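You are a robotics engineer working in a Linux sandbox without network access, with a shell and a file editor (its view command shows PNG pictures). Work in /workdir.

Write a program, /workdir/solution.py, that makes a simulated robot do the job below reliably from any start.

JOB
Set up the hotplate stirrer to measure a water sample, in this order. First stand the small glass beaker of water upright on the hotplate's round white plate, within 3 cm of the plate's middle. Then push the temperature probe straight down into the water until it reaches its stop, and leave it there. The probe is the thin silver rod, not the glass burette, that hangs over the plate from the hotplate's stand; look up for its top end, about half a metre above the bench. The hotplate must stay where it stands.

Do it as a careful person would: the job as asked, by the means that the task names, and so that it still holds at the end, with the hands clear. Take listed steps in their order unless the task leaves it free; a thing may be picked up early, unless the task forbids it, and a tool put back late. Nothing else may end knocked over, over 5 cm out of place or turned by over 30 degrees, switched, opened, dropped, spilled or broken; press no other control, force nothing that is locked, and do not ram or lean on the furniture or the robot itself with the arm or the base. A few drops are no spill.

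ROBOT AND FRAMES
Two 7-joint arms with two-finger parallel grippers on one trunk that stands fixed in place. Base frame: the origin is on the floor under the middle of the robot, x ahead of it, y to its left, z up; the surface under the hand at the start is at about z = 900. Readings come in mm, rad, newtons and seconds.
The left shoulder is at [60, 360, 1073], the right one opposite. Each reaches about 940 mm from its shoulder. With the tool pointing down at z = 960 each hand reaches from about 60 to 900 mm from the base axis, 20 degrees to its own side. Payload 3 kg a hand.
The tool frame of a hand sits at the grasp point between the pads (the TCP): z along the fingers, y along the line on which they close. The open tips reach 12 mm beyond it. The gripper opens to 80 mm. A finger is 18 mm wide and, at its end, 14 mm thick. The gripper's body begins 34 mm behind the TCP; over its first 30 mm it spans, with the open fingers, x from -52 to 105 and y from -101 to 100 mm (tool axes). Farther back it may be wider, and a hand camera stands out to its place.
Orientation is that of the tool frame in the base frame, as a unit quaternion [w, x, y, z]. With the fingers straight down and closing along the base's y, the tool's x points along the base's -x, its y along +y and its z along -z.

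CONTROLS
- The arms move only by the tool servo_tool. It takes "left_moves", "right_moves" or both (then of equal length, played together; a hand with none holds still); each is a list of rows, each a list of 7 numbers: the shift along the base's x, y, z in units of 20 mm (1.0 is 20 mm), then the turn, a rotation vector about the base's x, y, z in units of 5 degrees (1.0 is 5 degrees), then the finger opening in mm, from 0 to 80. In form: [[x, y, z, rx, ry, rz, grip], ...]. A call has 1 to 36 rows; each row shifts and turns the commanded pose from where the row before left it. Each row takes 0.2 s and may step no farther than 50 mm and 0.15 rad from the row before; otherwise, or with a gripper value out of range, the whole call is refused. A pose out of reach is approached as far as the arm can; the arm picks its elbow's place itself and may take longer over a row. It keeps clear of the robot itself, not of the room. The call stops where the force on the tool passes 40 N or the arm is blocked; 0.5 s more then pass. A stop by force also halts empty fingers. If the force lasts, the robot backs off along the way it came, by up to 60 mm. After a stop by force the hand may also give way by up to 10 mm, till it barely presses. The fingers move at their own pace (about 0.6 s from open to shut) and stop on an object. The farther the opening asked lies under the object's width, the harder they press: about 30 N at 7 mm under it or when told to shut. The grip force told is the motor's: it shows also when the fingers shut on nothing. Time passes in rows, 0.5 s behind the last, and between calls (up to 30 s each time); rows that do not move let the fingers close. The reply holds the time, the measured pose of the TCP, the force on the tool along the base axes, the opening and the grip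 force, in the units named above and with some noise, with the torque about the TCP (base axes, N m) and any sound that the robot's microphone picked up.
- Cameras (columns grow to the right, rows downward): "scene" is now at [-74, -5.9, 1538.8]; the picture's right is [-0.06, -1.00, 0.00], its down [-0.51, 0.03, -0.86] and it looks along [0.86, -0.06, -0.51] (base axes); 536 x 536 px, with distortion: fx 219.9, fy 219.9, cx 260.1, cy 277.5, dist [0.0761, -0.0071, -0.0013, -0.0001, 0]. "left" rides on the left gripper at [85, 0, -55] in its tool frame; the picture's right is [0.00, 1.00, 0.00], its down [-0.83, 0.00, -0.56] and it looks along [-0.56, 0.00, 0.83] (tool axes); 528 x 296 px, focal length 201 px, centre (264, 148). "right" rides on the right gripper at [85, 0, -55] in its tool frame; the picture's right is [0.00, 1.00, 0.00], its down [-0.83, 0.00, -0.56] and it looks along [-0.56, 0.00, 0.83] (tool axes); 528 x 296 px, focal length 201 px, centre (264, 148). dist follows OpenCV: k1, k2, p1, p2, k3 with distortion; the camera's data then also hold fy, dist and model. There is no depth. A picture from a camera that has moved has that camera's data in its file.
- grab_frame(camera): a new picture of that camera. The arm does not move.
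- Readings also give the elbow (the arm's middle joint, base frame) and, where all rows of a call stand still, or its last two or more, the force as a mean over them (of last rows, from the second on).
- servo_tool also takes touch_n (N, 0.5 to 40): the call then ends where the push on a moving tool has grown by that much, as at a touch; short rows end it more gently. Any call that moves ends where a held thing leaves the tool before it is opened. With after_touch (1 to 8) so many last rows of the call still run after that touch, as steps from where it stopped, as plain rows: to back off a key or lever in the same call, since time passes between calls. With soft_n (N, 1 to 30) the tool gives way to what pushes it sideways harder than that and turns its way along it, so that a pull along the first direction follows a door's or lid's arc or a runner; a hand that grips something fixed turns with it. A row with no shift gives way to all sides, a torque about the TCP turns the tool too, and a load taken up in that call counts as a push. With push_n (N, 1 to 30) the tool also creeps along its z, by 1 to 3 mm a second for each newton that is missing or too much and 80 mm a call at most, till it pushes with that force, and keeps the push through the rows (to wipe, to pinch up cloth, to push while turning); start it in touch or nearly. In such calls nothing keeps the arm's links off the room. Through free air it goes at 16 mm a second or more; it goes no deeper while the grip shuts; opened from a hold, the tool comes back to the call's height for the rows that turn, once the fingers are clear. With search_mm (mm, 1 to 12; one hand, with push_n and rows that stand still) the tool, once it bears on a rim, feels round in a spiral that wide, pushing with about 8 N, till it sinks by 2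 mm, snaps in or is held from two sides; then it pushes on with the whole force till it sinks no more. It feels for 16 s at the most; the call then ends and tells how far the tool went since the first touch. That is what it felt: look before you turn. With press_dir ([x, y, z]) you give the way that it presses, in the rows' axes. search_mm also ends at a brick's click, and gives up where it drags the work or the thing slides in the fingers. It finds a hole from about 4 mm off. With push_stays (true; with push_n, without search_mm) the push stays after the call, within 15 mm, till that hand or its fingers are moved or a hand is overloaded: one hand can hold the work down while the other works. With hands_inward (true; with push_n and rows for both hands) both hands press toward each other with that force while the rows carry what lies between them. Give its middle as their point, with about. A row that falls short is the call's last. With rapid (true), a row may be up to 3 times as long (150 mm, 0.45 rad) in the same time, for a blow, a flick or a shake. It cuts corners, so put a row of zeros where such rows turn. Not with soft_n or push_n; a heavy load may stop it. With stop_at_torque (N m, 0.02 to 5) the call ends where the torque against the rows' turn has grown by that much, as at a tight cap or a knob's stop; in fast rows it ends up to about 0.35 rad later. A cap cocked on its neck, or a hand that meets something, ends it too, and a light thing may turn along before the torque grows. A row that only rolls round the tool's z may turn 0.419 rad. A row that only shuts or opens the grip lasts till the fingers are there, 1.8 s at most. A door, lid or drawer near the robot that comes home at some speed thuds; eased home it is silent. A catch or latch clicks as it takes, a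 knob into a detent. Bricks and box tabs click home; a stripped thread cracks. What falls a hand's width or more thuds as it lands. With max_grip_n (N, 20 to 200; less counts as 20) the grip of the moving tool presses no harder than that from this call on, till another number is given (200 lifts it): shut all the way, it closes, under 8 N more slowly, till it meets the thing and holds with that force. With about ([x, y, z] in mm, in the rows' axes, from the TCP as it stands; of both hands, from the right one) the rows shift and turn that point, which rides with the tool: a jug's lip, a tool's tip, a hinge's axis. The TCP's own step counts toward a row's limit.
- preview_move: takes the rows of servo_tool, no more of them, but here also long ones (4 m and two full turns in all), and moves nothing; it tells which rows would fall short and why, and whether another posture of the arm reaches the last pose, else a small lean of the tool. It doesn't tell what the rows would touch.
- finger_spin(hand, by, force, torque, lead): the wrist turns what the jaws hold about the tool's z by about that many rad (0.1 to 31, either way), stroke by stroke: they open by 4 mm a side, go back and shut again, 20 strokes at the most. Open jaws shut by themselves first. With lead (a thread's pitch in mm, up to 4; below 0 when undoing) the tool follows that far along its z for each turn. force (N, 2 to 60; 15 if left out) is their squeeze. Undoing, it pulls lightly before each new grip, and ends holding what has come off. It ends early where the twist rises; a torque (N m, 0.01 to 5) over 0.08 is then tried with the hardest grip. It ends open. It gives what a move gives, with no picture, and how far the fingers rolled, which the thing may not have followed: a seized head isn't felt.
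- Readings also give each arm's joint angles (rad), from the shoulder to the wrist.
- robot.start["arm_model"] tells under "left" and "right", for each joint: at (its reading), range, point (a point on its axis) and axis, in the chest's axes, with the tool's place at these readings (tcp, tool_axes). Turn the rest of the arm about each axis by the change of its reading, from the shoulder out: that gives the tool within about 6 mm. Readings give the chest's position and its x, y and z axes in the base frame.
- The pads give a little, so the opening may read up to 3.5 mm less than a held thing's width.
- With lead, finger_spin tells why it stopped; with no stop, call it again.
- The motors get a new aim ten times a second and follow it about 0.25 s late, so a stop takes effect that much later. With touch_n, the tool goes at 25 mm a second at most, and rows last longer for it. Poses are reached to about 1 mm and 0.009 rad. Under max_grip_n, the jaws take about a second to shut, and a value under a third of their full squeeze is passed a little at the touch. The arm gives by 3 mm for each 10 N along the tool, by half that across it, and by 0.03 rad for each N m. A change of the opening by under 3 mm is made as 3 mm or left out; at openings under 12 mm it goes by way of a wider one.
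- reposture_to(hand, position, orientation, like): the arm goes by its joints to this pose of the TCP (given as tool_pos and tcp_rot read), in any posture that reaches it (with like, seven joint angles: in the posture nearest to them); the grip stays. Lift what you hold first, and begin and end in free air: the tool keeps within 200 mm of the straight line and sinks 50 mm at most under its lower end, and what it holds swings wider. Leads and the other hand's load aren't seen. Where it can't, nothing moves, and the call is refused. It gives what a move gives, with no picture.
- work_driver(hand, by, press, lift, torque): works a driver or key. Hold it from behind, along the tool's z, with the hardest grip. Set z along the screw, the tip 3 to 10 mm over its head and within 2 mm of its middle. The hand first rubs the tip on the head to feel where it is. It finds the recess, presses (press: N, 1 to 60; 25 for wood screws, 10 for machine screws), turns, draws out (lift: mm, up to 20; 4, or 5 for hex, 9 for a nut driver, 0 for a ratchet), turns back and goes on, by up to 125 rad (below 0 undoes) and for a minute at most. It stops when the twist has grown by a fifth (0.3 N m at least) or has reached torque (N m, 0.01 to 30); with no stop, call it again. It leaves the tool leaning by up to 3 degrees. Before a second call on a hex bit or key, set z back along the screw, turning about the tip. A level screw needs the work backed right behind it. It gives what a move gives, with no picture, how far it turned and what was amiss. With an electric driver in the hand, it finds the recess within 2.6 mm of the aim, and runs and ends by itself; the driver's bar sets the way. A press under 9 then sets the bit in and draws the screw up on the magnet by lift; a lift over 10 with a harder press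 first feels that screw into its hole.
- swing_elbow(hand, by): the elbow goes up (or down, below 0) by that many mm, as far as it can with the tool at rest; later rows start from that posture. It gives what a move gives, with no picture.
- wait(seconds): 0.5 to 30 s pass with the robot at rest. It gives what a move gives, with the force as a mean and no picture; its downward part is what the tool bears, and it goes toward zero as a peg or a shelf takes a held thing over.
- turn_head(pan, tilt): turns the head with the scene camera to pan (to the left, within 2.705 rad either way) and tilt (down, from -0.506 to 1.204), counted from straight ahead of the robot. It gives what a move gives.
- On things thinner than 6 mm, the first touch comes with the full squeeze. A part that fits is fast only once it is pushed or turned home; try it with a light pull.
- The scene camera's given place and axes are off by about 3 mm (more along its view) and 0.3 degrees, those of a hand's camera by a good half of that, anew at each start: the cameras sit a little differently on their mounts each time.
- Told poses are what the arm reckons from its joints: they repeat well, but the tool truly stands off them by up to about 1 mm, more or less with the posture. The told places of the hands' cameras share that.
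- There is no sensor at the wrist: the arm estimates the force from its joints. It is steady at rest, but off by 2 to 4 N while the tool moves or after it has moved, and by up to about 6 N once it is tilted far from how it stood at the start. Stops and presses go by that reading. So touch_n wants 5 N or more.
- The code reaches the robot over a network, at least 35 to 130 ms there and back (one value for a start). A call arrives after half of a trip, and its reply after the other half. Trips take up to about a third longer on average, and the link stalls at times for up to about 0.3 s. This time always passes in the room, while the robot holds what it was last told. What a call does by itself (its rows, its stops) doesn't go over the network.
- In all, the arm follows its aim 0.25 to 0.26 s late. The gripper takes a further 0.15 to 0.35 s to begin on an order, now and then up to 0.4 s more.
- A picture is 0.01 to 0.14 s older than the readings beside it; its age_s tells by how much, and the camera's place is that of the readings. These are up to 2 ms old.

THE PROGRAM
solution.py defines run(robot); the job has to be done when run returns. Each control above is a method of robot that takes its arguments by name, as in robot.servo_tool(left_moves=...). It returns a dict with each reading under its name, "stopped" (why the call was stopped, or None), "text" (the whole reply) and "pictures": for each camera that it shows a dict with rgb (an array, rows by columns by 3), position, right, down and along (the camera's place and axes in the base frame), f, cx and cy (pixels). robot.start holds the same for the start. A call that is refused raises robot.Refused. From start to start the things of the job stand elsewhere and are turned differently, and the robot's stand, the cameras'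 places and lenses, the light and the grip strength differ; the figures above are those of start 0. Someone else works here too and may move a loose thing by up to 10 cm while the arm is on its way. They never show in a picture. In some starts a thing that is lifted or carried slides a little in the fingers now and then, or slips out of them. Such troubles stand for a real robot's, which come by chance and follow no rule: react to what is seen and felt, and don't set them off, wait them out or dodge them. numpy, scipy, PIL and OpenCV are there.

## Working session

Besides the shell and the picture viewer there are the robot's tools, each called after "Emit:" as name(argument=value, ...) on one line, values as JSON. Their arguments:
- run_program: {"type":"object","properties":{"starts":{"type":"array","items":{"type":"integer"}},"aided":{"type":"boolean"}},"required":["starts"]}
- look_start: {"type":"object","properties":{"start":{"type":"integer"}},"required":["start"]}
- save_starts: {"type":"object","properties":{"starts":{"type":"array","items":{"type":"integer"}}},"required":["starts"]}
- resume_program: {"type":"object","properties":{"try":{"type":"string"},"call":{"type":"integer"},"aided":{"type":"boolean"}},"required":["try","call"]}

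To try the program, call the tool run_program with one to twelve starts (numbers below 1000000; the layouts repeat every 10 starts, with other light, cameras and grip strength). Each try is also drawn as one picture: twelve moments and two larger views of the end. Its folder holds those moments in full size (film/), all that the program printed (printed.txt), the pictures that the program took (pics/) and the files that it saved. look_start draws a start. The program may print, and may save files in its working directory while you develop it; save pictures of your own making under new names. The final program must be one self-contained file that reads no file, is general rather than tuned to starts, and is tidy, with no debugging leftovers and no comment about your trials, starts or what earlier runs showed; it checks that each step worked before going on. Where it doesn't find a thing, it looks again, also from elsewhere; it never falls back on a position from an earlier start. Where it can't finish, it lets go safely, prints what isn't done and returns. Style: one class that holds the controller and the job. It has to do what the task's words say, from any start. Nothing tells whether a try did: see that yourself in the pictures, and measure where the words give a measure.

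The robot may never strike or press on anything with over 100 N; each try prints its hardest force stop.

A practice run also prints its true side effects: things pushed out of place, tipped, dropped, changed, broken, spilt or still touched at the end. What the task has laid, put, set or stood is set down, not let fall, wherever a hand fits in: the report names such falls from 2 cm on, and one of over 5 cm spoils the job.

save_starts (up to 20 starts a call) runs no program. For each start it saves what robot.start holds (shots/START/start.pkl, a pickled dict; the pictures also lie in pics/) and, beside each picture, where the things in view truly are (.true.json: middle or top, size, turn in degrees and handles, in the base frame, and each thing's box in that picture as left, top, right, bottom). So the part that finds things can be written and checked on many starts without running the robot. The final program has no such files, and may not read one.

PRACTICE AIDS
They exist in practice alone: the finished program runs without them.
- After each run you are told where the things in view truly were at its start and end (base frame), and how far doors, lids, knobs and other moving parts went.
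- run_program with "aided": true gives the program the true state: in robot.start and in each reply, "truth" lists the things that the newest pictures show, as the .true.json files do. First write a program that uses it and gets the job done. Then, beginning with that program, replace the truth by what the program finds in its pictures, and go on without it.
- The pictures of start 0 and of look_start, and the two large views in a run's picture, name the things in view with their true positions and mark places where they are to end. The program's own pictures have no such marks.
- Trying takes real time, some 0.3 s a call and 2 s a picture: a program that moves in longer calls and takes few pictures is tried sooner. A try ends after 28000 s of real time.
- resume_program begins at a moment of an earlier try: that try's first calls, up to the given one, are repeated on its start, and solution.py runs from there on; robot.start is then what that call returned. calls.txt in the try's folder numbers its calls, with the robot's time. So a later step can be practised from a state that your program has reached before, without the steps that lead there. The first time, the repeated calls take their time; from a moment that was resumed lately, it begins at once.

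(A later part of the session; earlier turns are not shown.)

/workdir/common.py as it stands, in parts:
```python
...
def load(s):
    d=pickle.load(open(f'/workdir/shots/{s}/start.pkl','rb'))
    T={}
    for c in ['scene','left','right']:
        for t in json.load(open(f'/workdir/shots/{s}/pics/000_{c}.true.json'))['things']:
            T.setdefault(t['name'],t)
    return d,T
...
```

```bash
cd /workdir && ls && cat dev/base.py && cat dev/ex4.py && cat common.py && cat sheet.py rect.py
```

```text
common.py
dev
pics
rect.py
runs
search.py
sheet.py
shots
solution.py
start0
tab.py
tri.py
import numpy as np, cv2, pickle
from scipy.spatial.transform import Rotation as Rot
np.set_printoptions(precision=2,suppress=True,linewidth=200)
def unit(v):
    v=np.asarray(v,float);return v/np.linalg.norm(v)
def quat_to_R(q): return Rot.from_quat([q[1],q[2],q[3],q[0]]).as_matrix()
def R_to_quat(R):
    x,y,z,w=Rot.from_matrix(R).as_quat();return [float(w),float(x),float(y),float(z)]
def toolR(yaw,pitch,cam_up,roll=0):
    y,p=np.radians(yaw),np.radians(pitch)
    z=np.array([np.cos(y)*np.cos(p),np.sin(y)*np.cos(p),-np.sin(p)])
    x=np.array([np.cos(y)*np.sin(p),np.sin(y)*np.sin(p),np.cos(p)])*(1 if cam_up else -1)
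    return np.column_stack([x,np.cross(z,x),z])@Rot.from_rotvec([0,0,np.radians(roll)]).as_matrix()
CAM=np.array([85.,0,-55])
def rod(a,t):
    x,y,z=a;c,s=np.cos(t),np.sin(t);C=1-c
    return np.array([[c+x*x*C,x*y*C-z*s,x*z*C+y*s],[y*x*C+z*s,c+y*y*C,y*z*C-x*s],[z*x*C-y*s,z*y*C+x*s,c+z*z*C]])
class Arm:
    def __init__(s,start,hand):
        m=start['arm_model'][hand];c=np.array(start['chest position'])
        s.at=np.array(m['at']);s.rng=np.array(m['range']);s.pt=np.array(m['point'])+c
        s.ax=np.array([unit(a) for a in m['axis']]);s.tcp=np.array(m['tcp'])+c
        s.R=Rot.from_matrix(np.array(m['tool_axes']).T).as_matrix()
    def fk(s,q):
        R=np.eye(3);t=np.zeros(3);P=[];A=[]
        for i in range(7):
            P.append(R@s.pt[i]+t);A.append(R@s.ax[i])
            Ri=rod(s.ax[i],q[i]-s.at[i]);t=t+R@(s.pt[i]-Ri@s.pt[i]);R=R@Ri
        return R@s.tcp+t,R@s.R,np.array(P),np.array(A)
    def ik(s,p,R,q,it=60,margin=0.03):
        q=np.array(q,float)
        for _ in range(it):
            p0,R0,P,A=s.fk(q)
            e=np.r_[(p-p0)/300,Rot.from_matrix(R@R0.T).as_rotvec()]
            if np.linalg.norm(e)<1e-3: return q,True
            J=np.vstack([np.cross(A,p0-P).T/300,A.T])
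            dq=J.T@np.linalg.solve(J@J.T+1e-3*np.eye(6),e)
            dq*=min(1,0.4/np.abs(dq).max())
            q=np.clip(q+dq,s.rng[:,0]+margin,s.rng[:,1]-margin)
        return q,False
class Ex:
    def __init__(s,robot):
        s.r=robot;s.last=robot.start;s.grip={'left':80,'right':80};s.log=[]
    def pose(s,h): return np.array(s.last[h+'_tool_pos']),quat_to_R(s.last[h+'_tcp_rot'])
    def show(s,h,tag=''):
        l=s.last
        print(tag,'t',l['time_s'],h,l[h+'_tool_pos'],'q',l[h+'_joint angles'],'el',l[h+'_elbow'],'F',l[h+'_wrist_force'],'w',l[h+'_gripper_width'],l[h+'_grip_force'],'stop',l['stopped'])
    def move(s,h,p,R=None,step=40,rot=0.12,grip=None,**kw):
        p0,R0=s.pose(h);R=R0 if R is None else R
        if grip is not None: s.grip[h]=grip
        d=np.array(p)-p0;rv=Rot.from_matrix(R@R0.T).as_rotvec()
        n=int(max(1,np.ceil(max(np.linalg.norm(d)/step,np.linalg.norm(rv)/rot))))
        row=[*map(float,d/n/20),*map(float,np.degrees(rv)/n/5),s.grip[h]]
        while n>0:
            s.last=s.r.servo_tool(**{h+'_moves':[row]*min(n,36)},**kw);n-=36
            if s.last['stopped']: break
        s.show(h,'move err %.1f'%np.linalg.norm(s.pose(h)[0]-p))
        return s.last
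    def view(s,h,cam,yaw,pitch,up=False):
        R=toolR(yaw,pitch+(-34.2 if up else 34.2),up)
        s.move(h,np.array(cam)-R@CAM,R)
        return s.grab(h)
    def grab(s,c):
        r=s.r.grab_frame(camera=c);return r['pictures'][c]
    def truth(s,name):
        for t in s.r.start['truth']:
            if t['name']==name: return t
def run(robot):
    import sys;sys.stdout=open('log.txt','w',buffering=1)
    e=Ex(robot);data=[]
    try: job(robot,e,data)
    finally: pickle.dump(data,open('data.pkl','wb'))
def job(robot,e,data):
    P=np.array(e.truth('round hot plate')['top']);h='right'
    st={'B':None}
    def tr(tag,c=h):
        r=robot.grab_frame(camera=c)
        T={t['name']:t for t in r['truth'][::-1]}
        data.append(dict(tag=tag,pic=r['pictures'][c],T=T,P=P,read={k:v for k,v in r.items() if k not in('pictures','truth','text')}))
        t=T.get('small glass beaker')
        if t:
            st['B']=np.array(t['centre'])-[0,0,36];print('##',tag,e.last['time_s'],'beaker',st['B']-P*[1,1,0],t['tilt'],'tcp',e.pose(h)[0]-P*[1,1,0],e.last[h+'_gripper_width'])
        return st['B']
    def view(tag,cam,yaw,pitch):
        R=toolR(yaw,pitch+34.2,False);e.move(h,np.array(cam)-R@CAM,R);return tr(tag)
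    p,_=e.pose(h)
    e.move(h,[min(p[0],P[0]-200),p[1],1300])
    B=view('survey',P+[-270,0,270],0,70)
    B=view('survey2',[B[0]-110,B[1],1190],0,62)
    R=toolR(0,50,False);z=R[:,2]
    for attempt in range(4):
        G=B+[0,0,54]-3*z
        e.move(h,G-95*z+[0,0,20],toolR(0,70,False));B1=tr('pre')
        if np.linalg.norm(B1-B)>3: B=B1;continue
        e.move(h,G-45*z,R,step=20);B1=tr('pre2')
        if np.linalg.norm(B1-B)>3: B=B1;continue
        e.move(h,G,R,step=15);B1=tr('at')
        if np.linalg.norm(B1-B)>3: e.move(h,G-95*z);B=B1;continue
        e.last=robot.servo_tool(right_moves=[[0]*6+[0]]*6,max_grip_n=25);e.grip[h]=0;e.show(h)
        D=P+[-28,5,54]-3*z
        e.move(h,[G[0],G[1],D[2]+12],R,step=20);B=tr('lift')
        if e.last[h+'_gripper_width']>40:
            e.move(h,D+[0,0,12],R,step=20);B=tr('over')
        if e.last[h+'_gripper_width']>40: break
        print('LOST',e.last['text'])
        e.move(h,e.pose(h)[0]+[-60,0,60],grip=80)
        B=view('survey',P+[-270,0,270],0,70)
        if data[-1]['T']['small glass beaker']['tilt']>20: return
    e.move(h,D+[0,0,-8],R,step=2,touch_n=5);tr('down')
    p,_=e.pose(h)
    e.last=robot.servo_tool(right_moves=[[0]*6+[80]]*4);e.grip[h]=80
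    e.move(h,p-70*z,R,step=15)
    B=view('plate1',P+[-200,0,200],0,42);tr('plate1s','scene')
    goal=P+[12,8,0];f=unit([*(goal-B)[:2],0]);yaw=np.degrees(np.arctan2(f[1],f[0]));R=toolR(yaw,50,False)
    off=22.4+14.6
    A=np.array([B[0],B[1],983+5+15.])-off*f
    e.move(h,A-25*f+[0,0,60],R,grip=20)
    e.move(h,A-15*f,R,step=15)
    e.move(h,np.array([goal[0],goal[1],A[2]])-off*f,R,step=3,touch_n=8)
    e.move(h,A-15*f,R,step=15)
    e.move(h,A-40*f+[0,0,60],R,grip=80)
    B=view('plate2',P+[-200,0,200],0,42)
    e.move(h,P+[-200,-50,330])
    top=P+[16.5,11,1439-983]
    def around(tag,yaw,d,z,pitch):
        view(tag,[top[0]-d*np.cos(np.radians(yaw)),top[1]-d*np.sin(np.radians(yaw)),z],yaw,pitch)
    around('probe1',55,200,1400,-5)
    around('probe2',75,190,1400,-10)
    yaw=68;R=toolR(yaw,8,False);f=np.array([np.cos(np.radians(yaw)),np.sin(np.radians(yaw)),0])
    c=np.array([9,-45,12.])
    A=top+1*f-R@c
    e.move(h,A-60*f+[0,0,10],R);tr('probe3')
    e.move(h,A+[0,0,10],R,step=15);tr('probe4')
    e.move(h,A+[0,0,-120],R,step=5,touch_n=10);print('## stroke',A[2]-e.last[h+'_tool_pos'][2],e.last[h+'_wrist_force'])
    p,_=e.pose(h)
    e.move(h,p+[0,0,20],R,step=10)
    e.move(h,p+[0,0,20]-100*f,R);tr('done')
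import json,pickle,numpy as np,cv2
from PIL import Image
def load(s):
    d=pickle.load(open(f'/workdir/shots/{s}/start.pkl','rb'))
    T={}
    for c in ['scene','left','right']:
        for t in json.load(open(f'/workdir/shots/{s}/pics/000_{c}.true.json'))['things']:
            T.setdefault(t['name'],t)
    return d,T
def proj(p,X):
    X=np.asarray(X,float)-np.asarray(p['position'])
    x=X@np.asarray(p['right']);y=X@np.asarray(p['down']);z=X@np.asarray(p['along'])
    x=x/z;y=y/z
    if p.get('dist') is not None:
        k1,k2,p1,p2,k3=p['dist'];r=x*x+y*y;g=1+k1*r+k2*r*r+k3*r**3
        x,y=x*g+2*p1*x*y+p2*(r+2*x*x),y*g+p1*(r+2*y*y)+2*p2*x*y
    return np.stack([p['f']*x+p['cx'],p.get('fy',p['f'])*y+p['cy']],-1)
def loadpic(path):
    p=json.load(open(path.replace('.png','.json')));p['rgb']=np.array(Image.open(path).convert('RGB'));return p
import sys,glob,cv2,numpy as np
from common import *
def sheet(files,out,cols=2,scale=1.5,flip=True):
    ims=[]
    for f in files:
        p=loadpic(f);im=p['rgb']
        if flip and p['down'][2]>0 and 'scene' not in f: im=im[::-1,::-1]
        im=cv2.resize(np.ascontiguousarray(im),None,fx=scale,fy=scale,interpolation=cv2.INTER_CUBIC)
        cv2.putText(im,'/'.join(f.split('/')[-3::2]),(5,15),0,0.5,(255,255,0),1);ims.append(im)
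    h=max(i.shape[0] for i in ims);w=max(i.shape[1] for i in ims)
    ims=[np.pad(i,((0,h-i.shape[0]),(0,w-i.shape[1]),(0,0))) for i in ims]
    while len(ims)%cols: ims.append(ims[0]*0)
    Image.fromarray(np.vstack([np.hstack(ims[i:i+cols]) for i in range(0,len(ims),cols)])).save(out)
if __name__=='__main__':
    sheet(sys.argv[4:],sys.argv[1],int(sys.argv[2]),float(sys.argv[3]))
from common import *
import sys; sys.path.insert(0,'dev')
from base import *
def rect(p,o,a,b,ra,rb,s=4,grid=20):
    A,B=np.meshgrid(np.arange(ra[0],ra[1],1/s),np.arange(rb[0],rb[1],1/s))
    uv=proj(p,o+A[...,None]*a+B[...,None]*b).astype(np.float32)-0.5
    im=cv2.remap(p['rgb'],uv[...,0],uv[...,1],cv2.INTER_CUBIC)
    im=(255*(im/255.)**0.7).astype(np.uint8)
    for g in range(-2000,2000,grid):
        if ra[0]<=g<ra[1]: x=int((g-ra[0])*s);im[::4,x]=(0,255,255);cv2.putText(im,str(g),(x+2,12),0,0.4,(255,255,0),1)
        if rb[0]<=g<rb[1]: y=int((g-rb[0])*s);im[y,::4]=(0,255,255);cv2.putText(im,str(g),(2,y-2),0,0.4,(255,255,0),1)
    return im
if __name__=='__main__':
    recs=pickle.load(open('runs/004_start0/recs.pkl','rb'))
    out=[]
    for k,n,ax in [(3,'012',0),(4,'014',0),(6,'019',1),(2,'008',1)]:
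        r=recs[k][1];o=np.array(r['right_tool_pos']);R=quat_to_R(r['right_tcp_rot'])
        out.append(rect(loadpic(f'runs/004_start0/pics/{n}_left.png'),o,R[:,ax],R[:,2],(-110,120),(-160,30),3.6))
    Image.fromarray(np.vstack([np.hstack(out[:2]),np.hstack(out[2:])])).save('pics/a.png')
```

```bash
cd /workdir && ls runs && cat runs/010_start2/log.txt | cut -c1-220 | head -70
```

```text
002_start1
003_start0
004_start0
005_start0
008_start1
008_start2
008_start3
008_start4
008_start5
008_start6
009_start1
009_start4
010_start2
010_start20
010_start3
010_start37
010_start45
010_start48
010_start5
010_start53
010_start6
010_start7
010_start8
010_start9
move err 0.4 t 1.6 right [413.3, -360.6, 1299.7] q [0.019, -0.593, -0.016, 2.051, -0.005, 1.681, 0.009] el [-47.9, -362.9, 1381.0] F [1.2, 1.1, -0.9] w 80.0 0.0 stop None
move err 1.2 t 4.4 right [411.5, 21.7, 1179.7] q [0.241, -0.026, 0.513, 1.791, 0.182, 1.555, 0.737] el [111.9, -306.2, 1391.1] F [-1.0, -0.2, 0.4] w 80.0 0.1 stop None
## survey 4.4 beaker [-249.   44.  900.] 0 tcp [-201.5    0.7 1179.7] 80.0
move err 1.8 t 5.7 right [333.0, 64.0, 1124.7] q [0.325, -0.154, 0.609, 2.059, 0.18, 1.286, 0.869] el [63.0, -309.0, 1395.9] F [0.6, 1.7, -0.5] w 80.0 0.1 stop None
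## survey2 5.7 beaker [-249.   44.  900.] 0 tcp [-280.    43.  1124.7] 80.0
move err 1.0 t 7.2 right [301.2, 64.7, 1050.0] q [0.311, -0.318, 0.801, 2.435, -0.119, 0.77, 1.176] el [0.0, -316.9, 1390.9] F [-0.4, 0.1, -0.3] w 80.0 0.0 stop None
## pre 7.2 beaker [-249.   44.  900.] 0 tcp [-311.8   43.7 1050. ] 80.0
move err 0.3 t 8.7 right [332.8, 65.0, 990.8] q [-0.169, -0.295, 1.267, 2.506, -0.738, 0.522, 1.744] el [6.0, -271.0, 1383.0] F [-0.7, -1.2, -0.4] w 80.0 0.1 stop None
## pre2 8.7 beaker [-249.   44.  900.] 0 tcp [-280.2   44.   990.8] 80.0
move err 0.8 t 10.2 right [361.9, 65.7, 956.7] q [-0.604, -0.321, 1.63, 2.477, -0.798, 0.407, 1.791] el [21.0, -233.1, 1371.1] F [-1.0, -0.7, -0.9] w 80.0 0.1 stop None
## at 10.2 beaker [-249.   44.  900.] 0 tcp [-251.1   44.7  956.7] 80.0
 t 12.7 right [361.6, 65.8, 956.8] q [-0.602, -0.321, 1.627, 2.477, -0.799, 0.405, 1.792] el [21.0, -233.1, 1371.1] F [-1.4, -0.9, -1.3] w 48.2 25.8 stop None
move err 0.6 t 14.3 right [362.1, 64.7, 1050.8] q [-0.035, -0.349, 1.068, 2.452, -0.565, 0.565, 1.497] el [-8.0, -285.0, 1384.0] F [-0.3, -0.9, -1.6] w 48.2 26.3 stop None
## lift 14.3 beaker [-248.   44.  994.] 0 tcp [-250.9   43.7 1050.8] 48.2
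move err 0.3 t 17.4 right [583.0, 25.8, 1051.1] q [-0.298, 0.297, 1.045, 2.051, -1.211, 0.705, 1.539] el [207.0, -330.9, 1363.1] F [-1.0, -1.4, -1.3] w 48.2 26.0 stop None
## over 17.4 beaker [-27.   6. 994.] 0 tcp [ -30.     4.8 1051.1] 48.2
move err 8.6 t 19.7 right [583.3, 26.3, 1039.9] q [-0.276, 0.318, 1.023, 2.053, -1.248, 0.705, 1.571] el [213.9, -330.0, 1360.2] F [-1.0, -1.0, 0.5] w 48.2 26.5 stop stopped in row 8 (right hand): the force on the tool c
## down 19.7 beaker [-27.   6. 983.] 0 tcp [ -29.7    5.3 1039.9] 48.2
move err 1.2 t 23.2 right [538.6, 26.2, 1092.4] q [-0.41, 0.014, 1.147, 2.162, -0.883, 0.607, 1.386] el [125.0, -306.0, 1388.8] F [-0.9, -0.7, -2.2] w 80.0 0.1 stop None
move err 1.6 t 24.6 right [507.8, 21.8, 1151.0] q [-0.342, -0.044, 1.075, 1.939, -0.143, 1.049, 0.796] el [108.1, -299.8, 1390.1] F [-0.7, 1.3, -0.9] w 80.0 0.0 stop None
## plate1 24.6 beaker [-27.   6. 983.] 0 tcp [-105.2    0.8 1151. ] 80.0
## plate1s 24.6 beaker [-27.   6. 983.] 0 tcp [-105.2    0.8 1151. ] 80.0
move err 0.8 t 26.2 right [524.5, 23.1, 1063.0] q [-0.443, 0.017, 1.171, 2.234, -0.965, 0.532, 1.445] el [126.9, -308.0, 1388.1] F [-1.3, 0.1, 0.0] w 20.0 0.1 stop None
move err 0.4 t 27.9 right [533.8, 24.2, 1002.8] q [-0.34, 0.276, 1.096, 2.201, -1.365, 0.639, 1.71] el [200.0, -332.0, 1366.9] F [-0.1, -0.8, 0.0] w 20.0 0.0 stop None
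move err 1.2 t 32.2 right [589.2, 27.5, 1003.0] q [-0.265, 0.426, 1.005, 2.049, -1.414, 0.691, 1.634] el [242.9, -338.1, 1343.1] F [-1.2, -0.7, -1.3] w 20.0 0.1 stop None
move err 0.7 t 33.6 right [534.2, 23.8, 1002.6] q [-0.351, 0.276, 1.101, 2.203, -1.358, 0.628, 1.707] el [199.9, -333.0, 1367.0] F [0.5, -0.1, 0.5] w 20.0 0.0 stop None
move err 0.8 t 35.2 right [508.9, 23.8, 1063.3] q [-0.492, -0.082, 1.223, 2.281, -0.845, 0.478, 1.379] el [98.1, -292.9, 1390.0] F [-0.1, -1.1, -0.1] w 79.4 0.1 stop None
move err 0.9 t 36.6 right [508.2, 20.8, 1149.1] q [-0.286, -0.04, 1.021, 1.944, -0.147, 1.044, 0.806] el [109.1, -301.1, 1389.9] F [0.5, 1.4, -0.9] w 79.4 0.1 stop None
## plate2 36.6 beaker [ 13.  10. 983.] 0 tcp [-104.8   -0.2 1149.1] 79.4
move err 0.8 t 38.3 right [413.4, -28.5, 1313.4] q [-0.159, -0.466, 0.733, 1.834, 0.182, 1.45, 0.557] el [-16.9, -292.0, 1383.1] F [-0.9, 0.7, -0.2] w 79.4 0.1 stop None
move err 0.9 t 41.1 right [566.4, -58.4, 1448.2] q [0.227, -0.284, 0.188, 1.805, 0.77, 0.763, -0.855] el [46.0, -347.0, 1399.1] F [0.0, 0.1, 0.9] w 79.4 0.0 stop None
## probe1 41.1 beaker [ 13.  10. 983.] 0 tcp [ -46.6  -79.4 1448.2] 79.4
move err 0.9 t 42.5 right [603.1, -69.6, 1454.5] q [0.262, -0.094, 0.017, 1.569, 1.042, 1.126, -1.232] el [109.9, -344.9, 1395.2] F [0.9, 2.4, -0.6] w 79.4 0.0 stop None
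## probe2 42.5 beaker [ 13.  10. 983.] 0 tcp [  -9.9  -90.6 1454.5] 79.4
move err 1.2 t 43.9 right [560.6, -16.2, 1459.7] q [0.363, -0.244, 0.108, 1.829, 1.412, 0.726, -1.438] el [60.0, -350.9, 1399.0] F [-0.7, 0.0, -0.3] w 79.4 0.2 stop None
## probe3 43.9 beaker [ 13.  10. 983.] 0 tcp [ -52.4  -37.2 1459.7] 79.4
move err 1.1 t 45.7 right [585.0, 40.4, 1460.1] q [0.394, -0.089, 0.171, 1.669, 1.361, 0.637, -1.391] el [103.0, -326.9, 1394.9] F [0.7, 0.7, -0.2] w 79.4 0.2 stop None
## probe4 45.7 beaker [ 13.  10. 983.] 0 tcp [ -28.    19.4 1460.1] 79.4
move err 11.4 t 51.9 right [584.2, 39.8, 1341.0] q [0.41, -0.105, 0.164, 1.908, 1.677, 0.614, -1.791] el [99.2, -328.8, 1395.8] F [-0.2, 0.0, 1.5] w 79.4 0.0 stop stopped in row 27 (right hand): the force on the tool cha
## stroke 108.58248983019485 [-0.2, 0.0, 1.5]
move err 1.2 t 52.9 right [584.5, 40.5, 1360.1] q [0.408, -0.106, 0.168, 1.873, 1.616, 0.604, -1.7] el [98.0, -329.2, 1396.1] F [0.0, 0.1, 0.0] w 79.4 0.1 stop None
move err 0.3 t 54.1 right [546.5, -52.9, 1360.8] q [0.351, -0.349, 0.065, 2.121, 1.604, 0.771, -1.714] el [29.1, -366.1, 1398.0] F [1.2, 0.1, -0.2] w 79.4 0.1 stop None
## done 54.1 beaker [ 13.  10. 983.] 0 tcp [ -66.5  -73.9 1360.8] 79.4
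```

```bash
cd /workdir && for d in runs/010_* runs/009_*; do echo $d; grep '^##' $d/log.txt | grep -E 'survey |at |lift|over|down|plate1 |plate2|stroke' | cut -c1-90 | sed 's/tcp.*\]//' | tr '\n' ' ' | sed 's/##//g; s/beaker//g; s/  */ /g'; echo; done
```

```text
runs/010_start2
 survey 4.4 [-249. 44. 900.] 0 80.0 at 10.2 [-249. 44. 900.] 0 80.0 lift 14.3 [-248. 44. 994.] 0 48.2 over 17.4 [-27. 6. 994.] 0 48.2 down 19.7 [-27. 6. 983.] 0 48.2 plate1 24.6 [-27. 6. 983.] 0 80.0 plate2 36.6 [ 13. 10. 983.] 0 79.4 stroke 108.58248983019485 [-0.2, 0.0, 1.5] 
runs/010_start20
 survey 4.5 [-248. 24. 900.] 0 79.9 at 11.1 [-248. 24. 900.] 0 79.9 lift 15.8 [-248. 23. 995.] 0 49.3 over 19.6 [-28. 5. 995.] 0 49.3 down 22.1 [-27. 5. 983.] 0 49.3 plate1 27.1 [-27. 5. 983.] 0 79.9 plate2 40.5 [ 13. 7. 983.] 0 79.9 stroke 108.8824898301948 [1.9, 0.3, -0.4] 
runs/010_start3
 survey 4.9 [-268. 37. 900.] 0 80.0 at 11.6 [-268. 37. 900.] 0 80.0 lift 16.6 [-269. 38. 995.] 0 48.4 over 19.9 [-28. 6. 995.] 0 48.4 down 22.6 [-28. 7. 983.] 0 48.4 plate1 27.6 [-28. 6. 983.] 0 80.0 plate2 39.9 [ 11. 9. 983.] 0 79.8 stroke 110.18248983019475 [-0.3, -2.0, 4.3] 
runs/010_start37
 survey 4.3 [-223. 68. 900.] 0 80.1 at 10.6 [-223. 68. 900.] 0 80.1 lift 15.4 [-226. 68. 995.] 1 49.5 over 18.2 [-29. 4. 995.] 0 49.5 down 20.7 [-29. 4. 983.] 0 49.5 plate1 25.5 [-29. 4. 983.] 0 79.4 plate2 37.7 [ 11. 7. 983.] 0 79.6 stroke 109.48248983019494 [-0.7, -2.2, -0.8] 
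runs/010_start45
 survey 4.9 [-232. -18. 900.] 0 79.9 at 11.3 [-232. -18. 900.] 0 79.9 lift 16.3 [-231. -17. 996.] 0 49.7 over 19.2 [-27. 7. 995.] 0 49.7 down 21.8 [-27. 6. 983.] 0 49.7 plate1 26.8 [-28. 6. 983.] 0 79.6 plate2 39.3 [ 12. 8. 983.] 0 79.9 stroke 109.58248983019485 [2.2, 3.7, 2.2] 
runs/010_start48
 survey 5.0 [-240. -44. 900.] 0 79.9 at 12.1 [-240. -44. 900.] 0 79.9 lift 16.4 [-241. -44. 997.] 0 49.7 over 19.3 [-27. 4. 995.] 0 49.4 down 21.6 [-27. 5. 983.] 0 49.4 plate1 26.5 [-28. 5. 983.] 0 79.4 plate2 38.4 [ 14. 7. 983.] 0 79.9 stroke 109.58248983019485 [0.9, 1.6, -0.5] 
runs/010_start5
 survey 4.5 [-232. -18. 900.] 0 80.0 at 11.0 [-232. -18. 900.] 0 80.0 lift 15.7 [-232. -19. 996.] 0 49.6 over 18.7 [-28. 5. 996.] 0 49.6 down 21.3 [-28. 5. 983.] 0 49.6 plate1 26.4 [-28. 5. 983.] 0 79.6 plate2 39.3 [ 12. 8. 983.] 0 80.0 stroke 108.78248983019489 [0.6, -0.6, 1.5] 
runs/010_start53
 survey 5.3 [-268. 37. 900.] 0 80.0 at 12.0 [-268. 37. 900.] 0 80.0 lift 16.7 [-269. 37. 997.] 0 48.5 over 20.0 [-27. 4. 994.] 1 48.3 down 22.3 [-28. 4. 983.] 0 48.3 plate1 27.2 [-28. 4. 983.] 0 80.0 plate2 39.1 [ 13. 7. 983.] 0 79.8 stroke 109.48248983019494 [0.0, -1.4, 5.9] 
runs/010_start6
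 survey 4.4 [-261. 63. 900.] 0 79.9 at 11.4 [-261. 63. 900.] 0 79.9 lift 16.4 [-261. 63. 995.] 0 49.3 over 20.3 [-29. 7. 995.] 1 49.3 down 22.8 [-29. 6. 983.] 1 49.3 plate1 28.7 [-28. 6. 983.] 0 79.9 plate2 40.9 [ 12. 9. 983.] 0 79.9 stroke 109.78248983019489 [2.9, -0.1, 3.2] 
runs/010_start7
 survey 4.4 [-223. 68. 900.] 0 80.2 at 10.4 [-223. 68. 900.] 0 80.2 lift 15.1 [-225. 68. 996.] 0 49.4 over 18.1 [-29. 5. 994.] 0 49.4 down 20.5 [-29. 6. 983.] 0 49.4 plate1 25.4 [-29. 6. 983.] 0 79.4 plate2 38.0 [ 13. 8. 983.] 0 79.4 stroke 109.3824898301948 [-2.1, -0.3, 1.9] 
runs/010_start8
 survey 4.9 [-240. -44. 900.] 0 79.9 at 11.9 [-240. -44. 900.] 0 79.9 lift 16.9 [-240. -43. 994.] 6 49.8 over 19.9 [-27. 4. 992.] 6 49.8 down 21.9 [-27. 5. 985.] 6 49.8 plate1 26.6 [-24. 6. 983.] 0 79.9 plate2 37.8 [ 13. 7. 983.] 0 79.9 stroke 109.28248983019489 [0.2, 0.6, 1.9] 
runs/010_start9
 survey 4.4 [-262. 12. 900.] 0 80.0 at 9.9 [-262. 12. 900.] 0 80.0 lift 13.9 [-263. 12. 997.] 0 49.6 over 16.9 [-29. 5. 995.] 1 49.6 down 19.3 [-29. 5. 983.] 0 49.6 plate1 24.2 [-29. 5. 983.] 0 79.6 plate2 35.3 [ 11. 7. 983.] 0 80.0 stroke 109.78248983019489 [3.2, 1.5, 4.3] 
runs/009_start1
 survey 4.0 [-253. -43. 900.] 0 79.9 at 9.7 [-253. -43. 900.] 0 79.9 lift 14.8 [-252. -43. 994.] 4 49.0 over 18.0 [-26. 6. 995.] 4 49.0 down 20.4 [-27. 5. 984.] 4 49.0 plate1 25.2 [-25. 5. 983.] 0 79.9 plate2 37.1 [ 12. 7. 983.] 0 79.6 stroke 109.98248983019494 [-4.0, 2.0, 8.4] 
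runs/009_start4
 survey 5.8 [-238. 27. 900.] 0 79.9 at 12.6 [-238. 27. 900.] 0 79.9 lift 16.6 [-239. 27. 995.] 1 49.7 over 19.6 [-28. 6. 995.] 1 49.7 down 22.1 [-28. 6. 983.] 0 49.7 plate1 27.1 [-28. 6. 983.] 0 79.9 plate2 39.2 [ 12. 8. 983.] 0 79.9 stroke 109.48248983019494 [-1.2, 1.5, 3.5] 
```

```bash
cd /workdir && cat > dv.py <<'EOF'
import pickle,glob,sys,numpy as np,cv2
from common import *
RUNS=sorted(glob.glob('/workdir/runs/009_*')+glob.glob('/workdir/runs/010_*'))
_c={}
def data(r):
    if r not in _c: _c[r]=pickle.load(open(r+'/data.pkl','rb'))
    return _c[r]
def recs(tag):
    return [(r.split('start')[-1],d) for r in RUNS for d in data(r) if d['tag']==tag]
def up(p,im=None):
    im=p['rgb'] if im is None else im
    return np.ascontiguousarray(im[::-1,::-1]) if p['down'][2]>0 and 'dist' not in p else im
def grid(ims,cols,out):
    h=max(i.shape[0] for i in ims);w=max(i.shape[1] for i in ims)
    ims=[np.pad(i,((0,h-i.shape[0]),(0,w-i.shape[1]),(0,0))) for i in ims]
    while len(ims)%cols: ims.append(ims[0]*0)
    Image.fromarray(np.vstack([np.hstack(ims[i:i+cols]) for i in range(0,len(ims),cols)])).save(out)
if __name__=='__main__':
    ims=[]
    for s,d in recs(sys.argv[1])[:int(sys.argv[2]) if len(sys.argv)>2 else 12]:
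        im=up(d['pic']).copy();cv2.putText(im,s,(5,15),0,0.5,(255,255,0),1);ims.append(im)
    grid(ims,3,'pics/a.png')
EOF
python3 dv.py survey
```

```text
(no output)
```

View /workdir/pics/a.png

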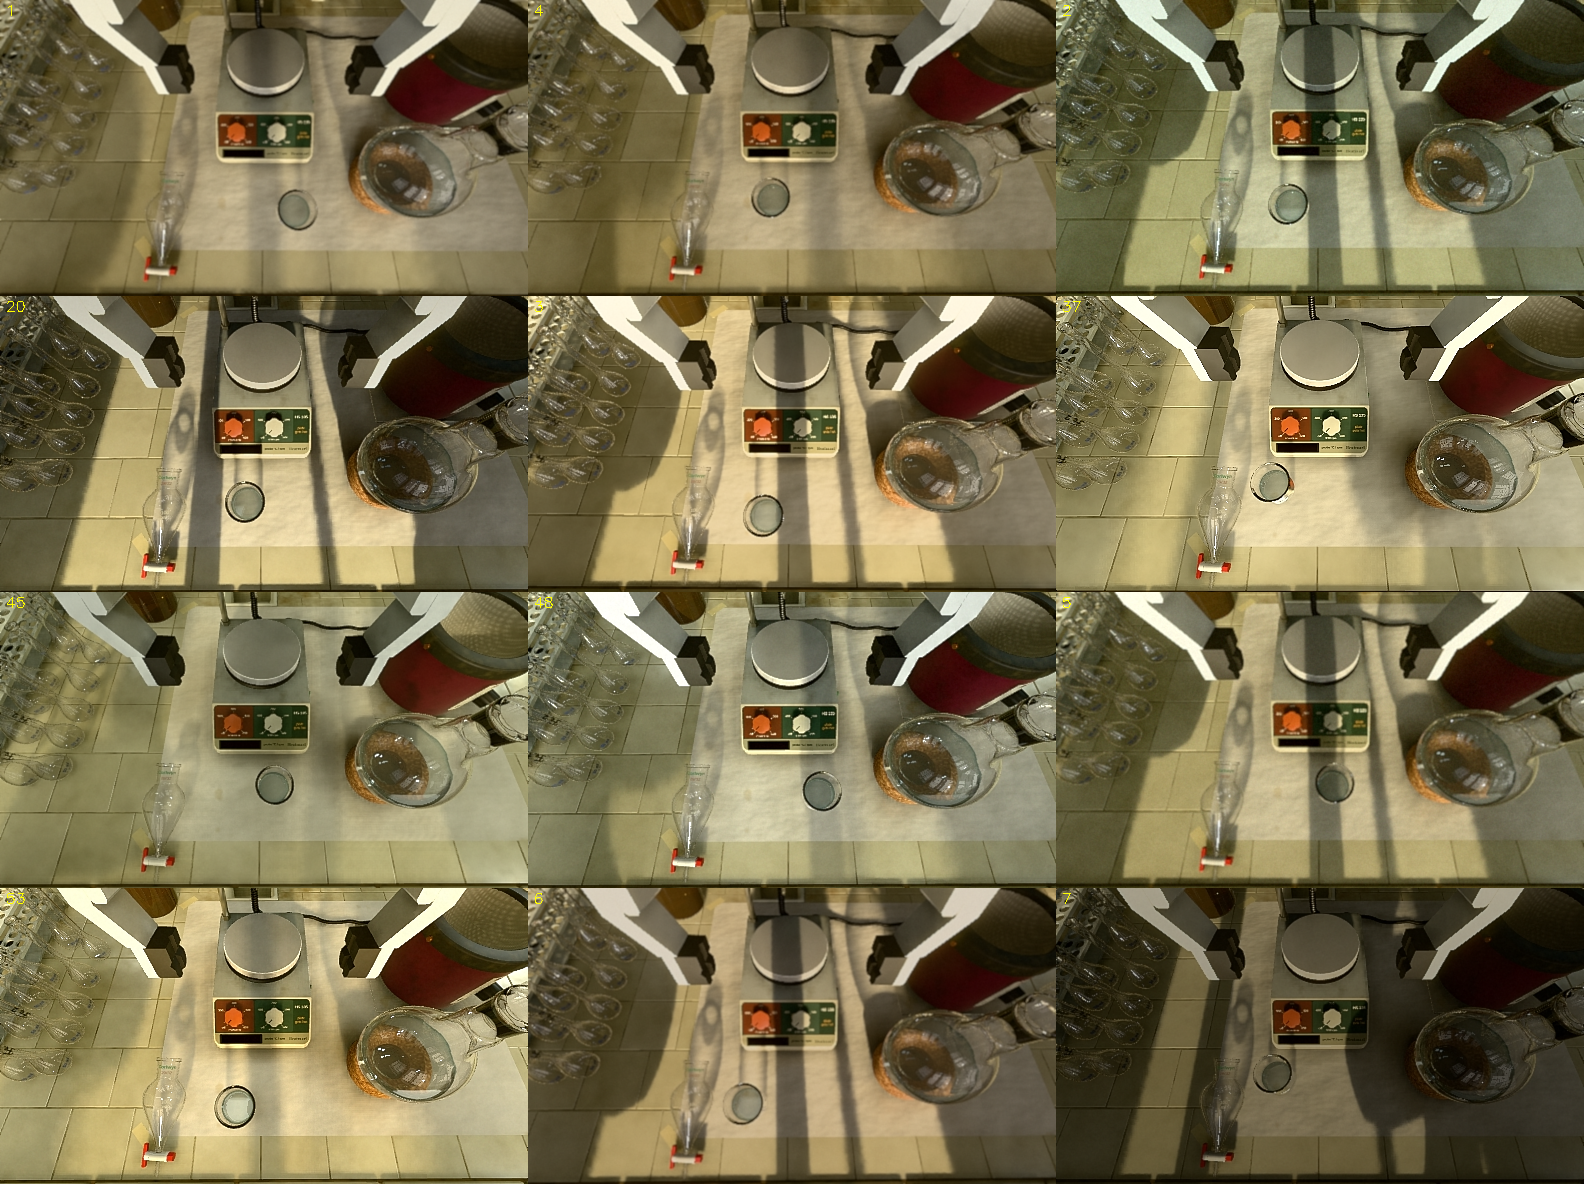

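```bash
cd /workdir && python3 dv.py pre && cp pics/a.png pics/b.png && python3 dv.py plate2
```

```text
(no output)
```

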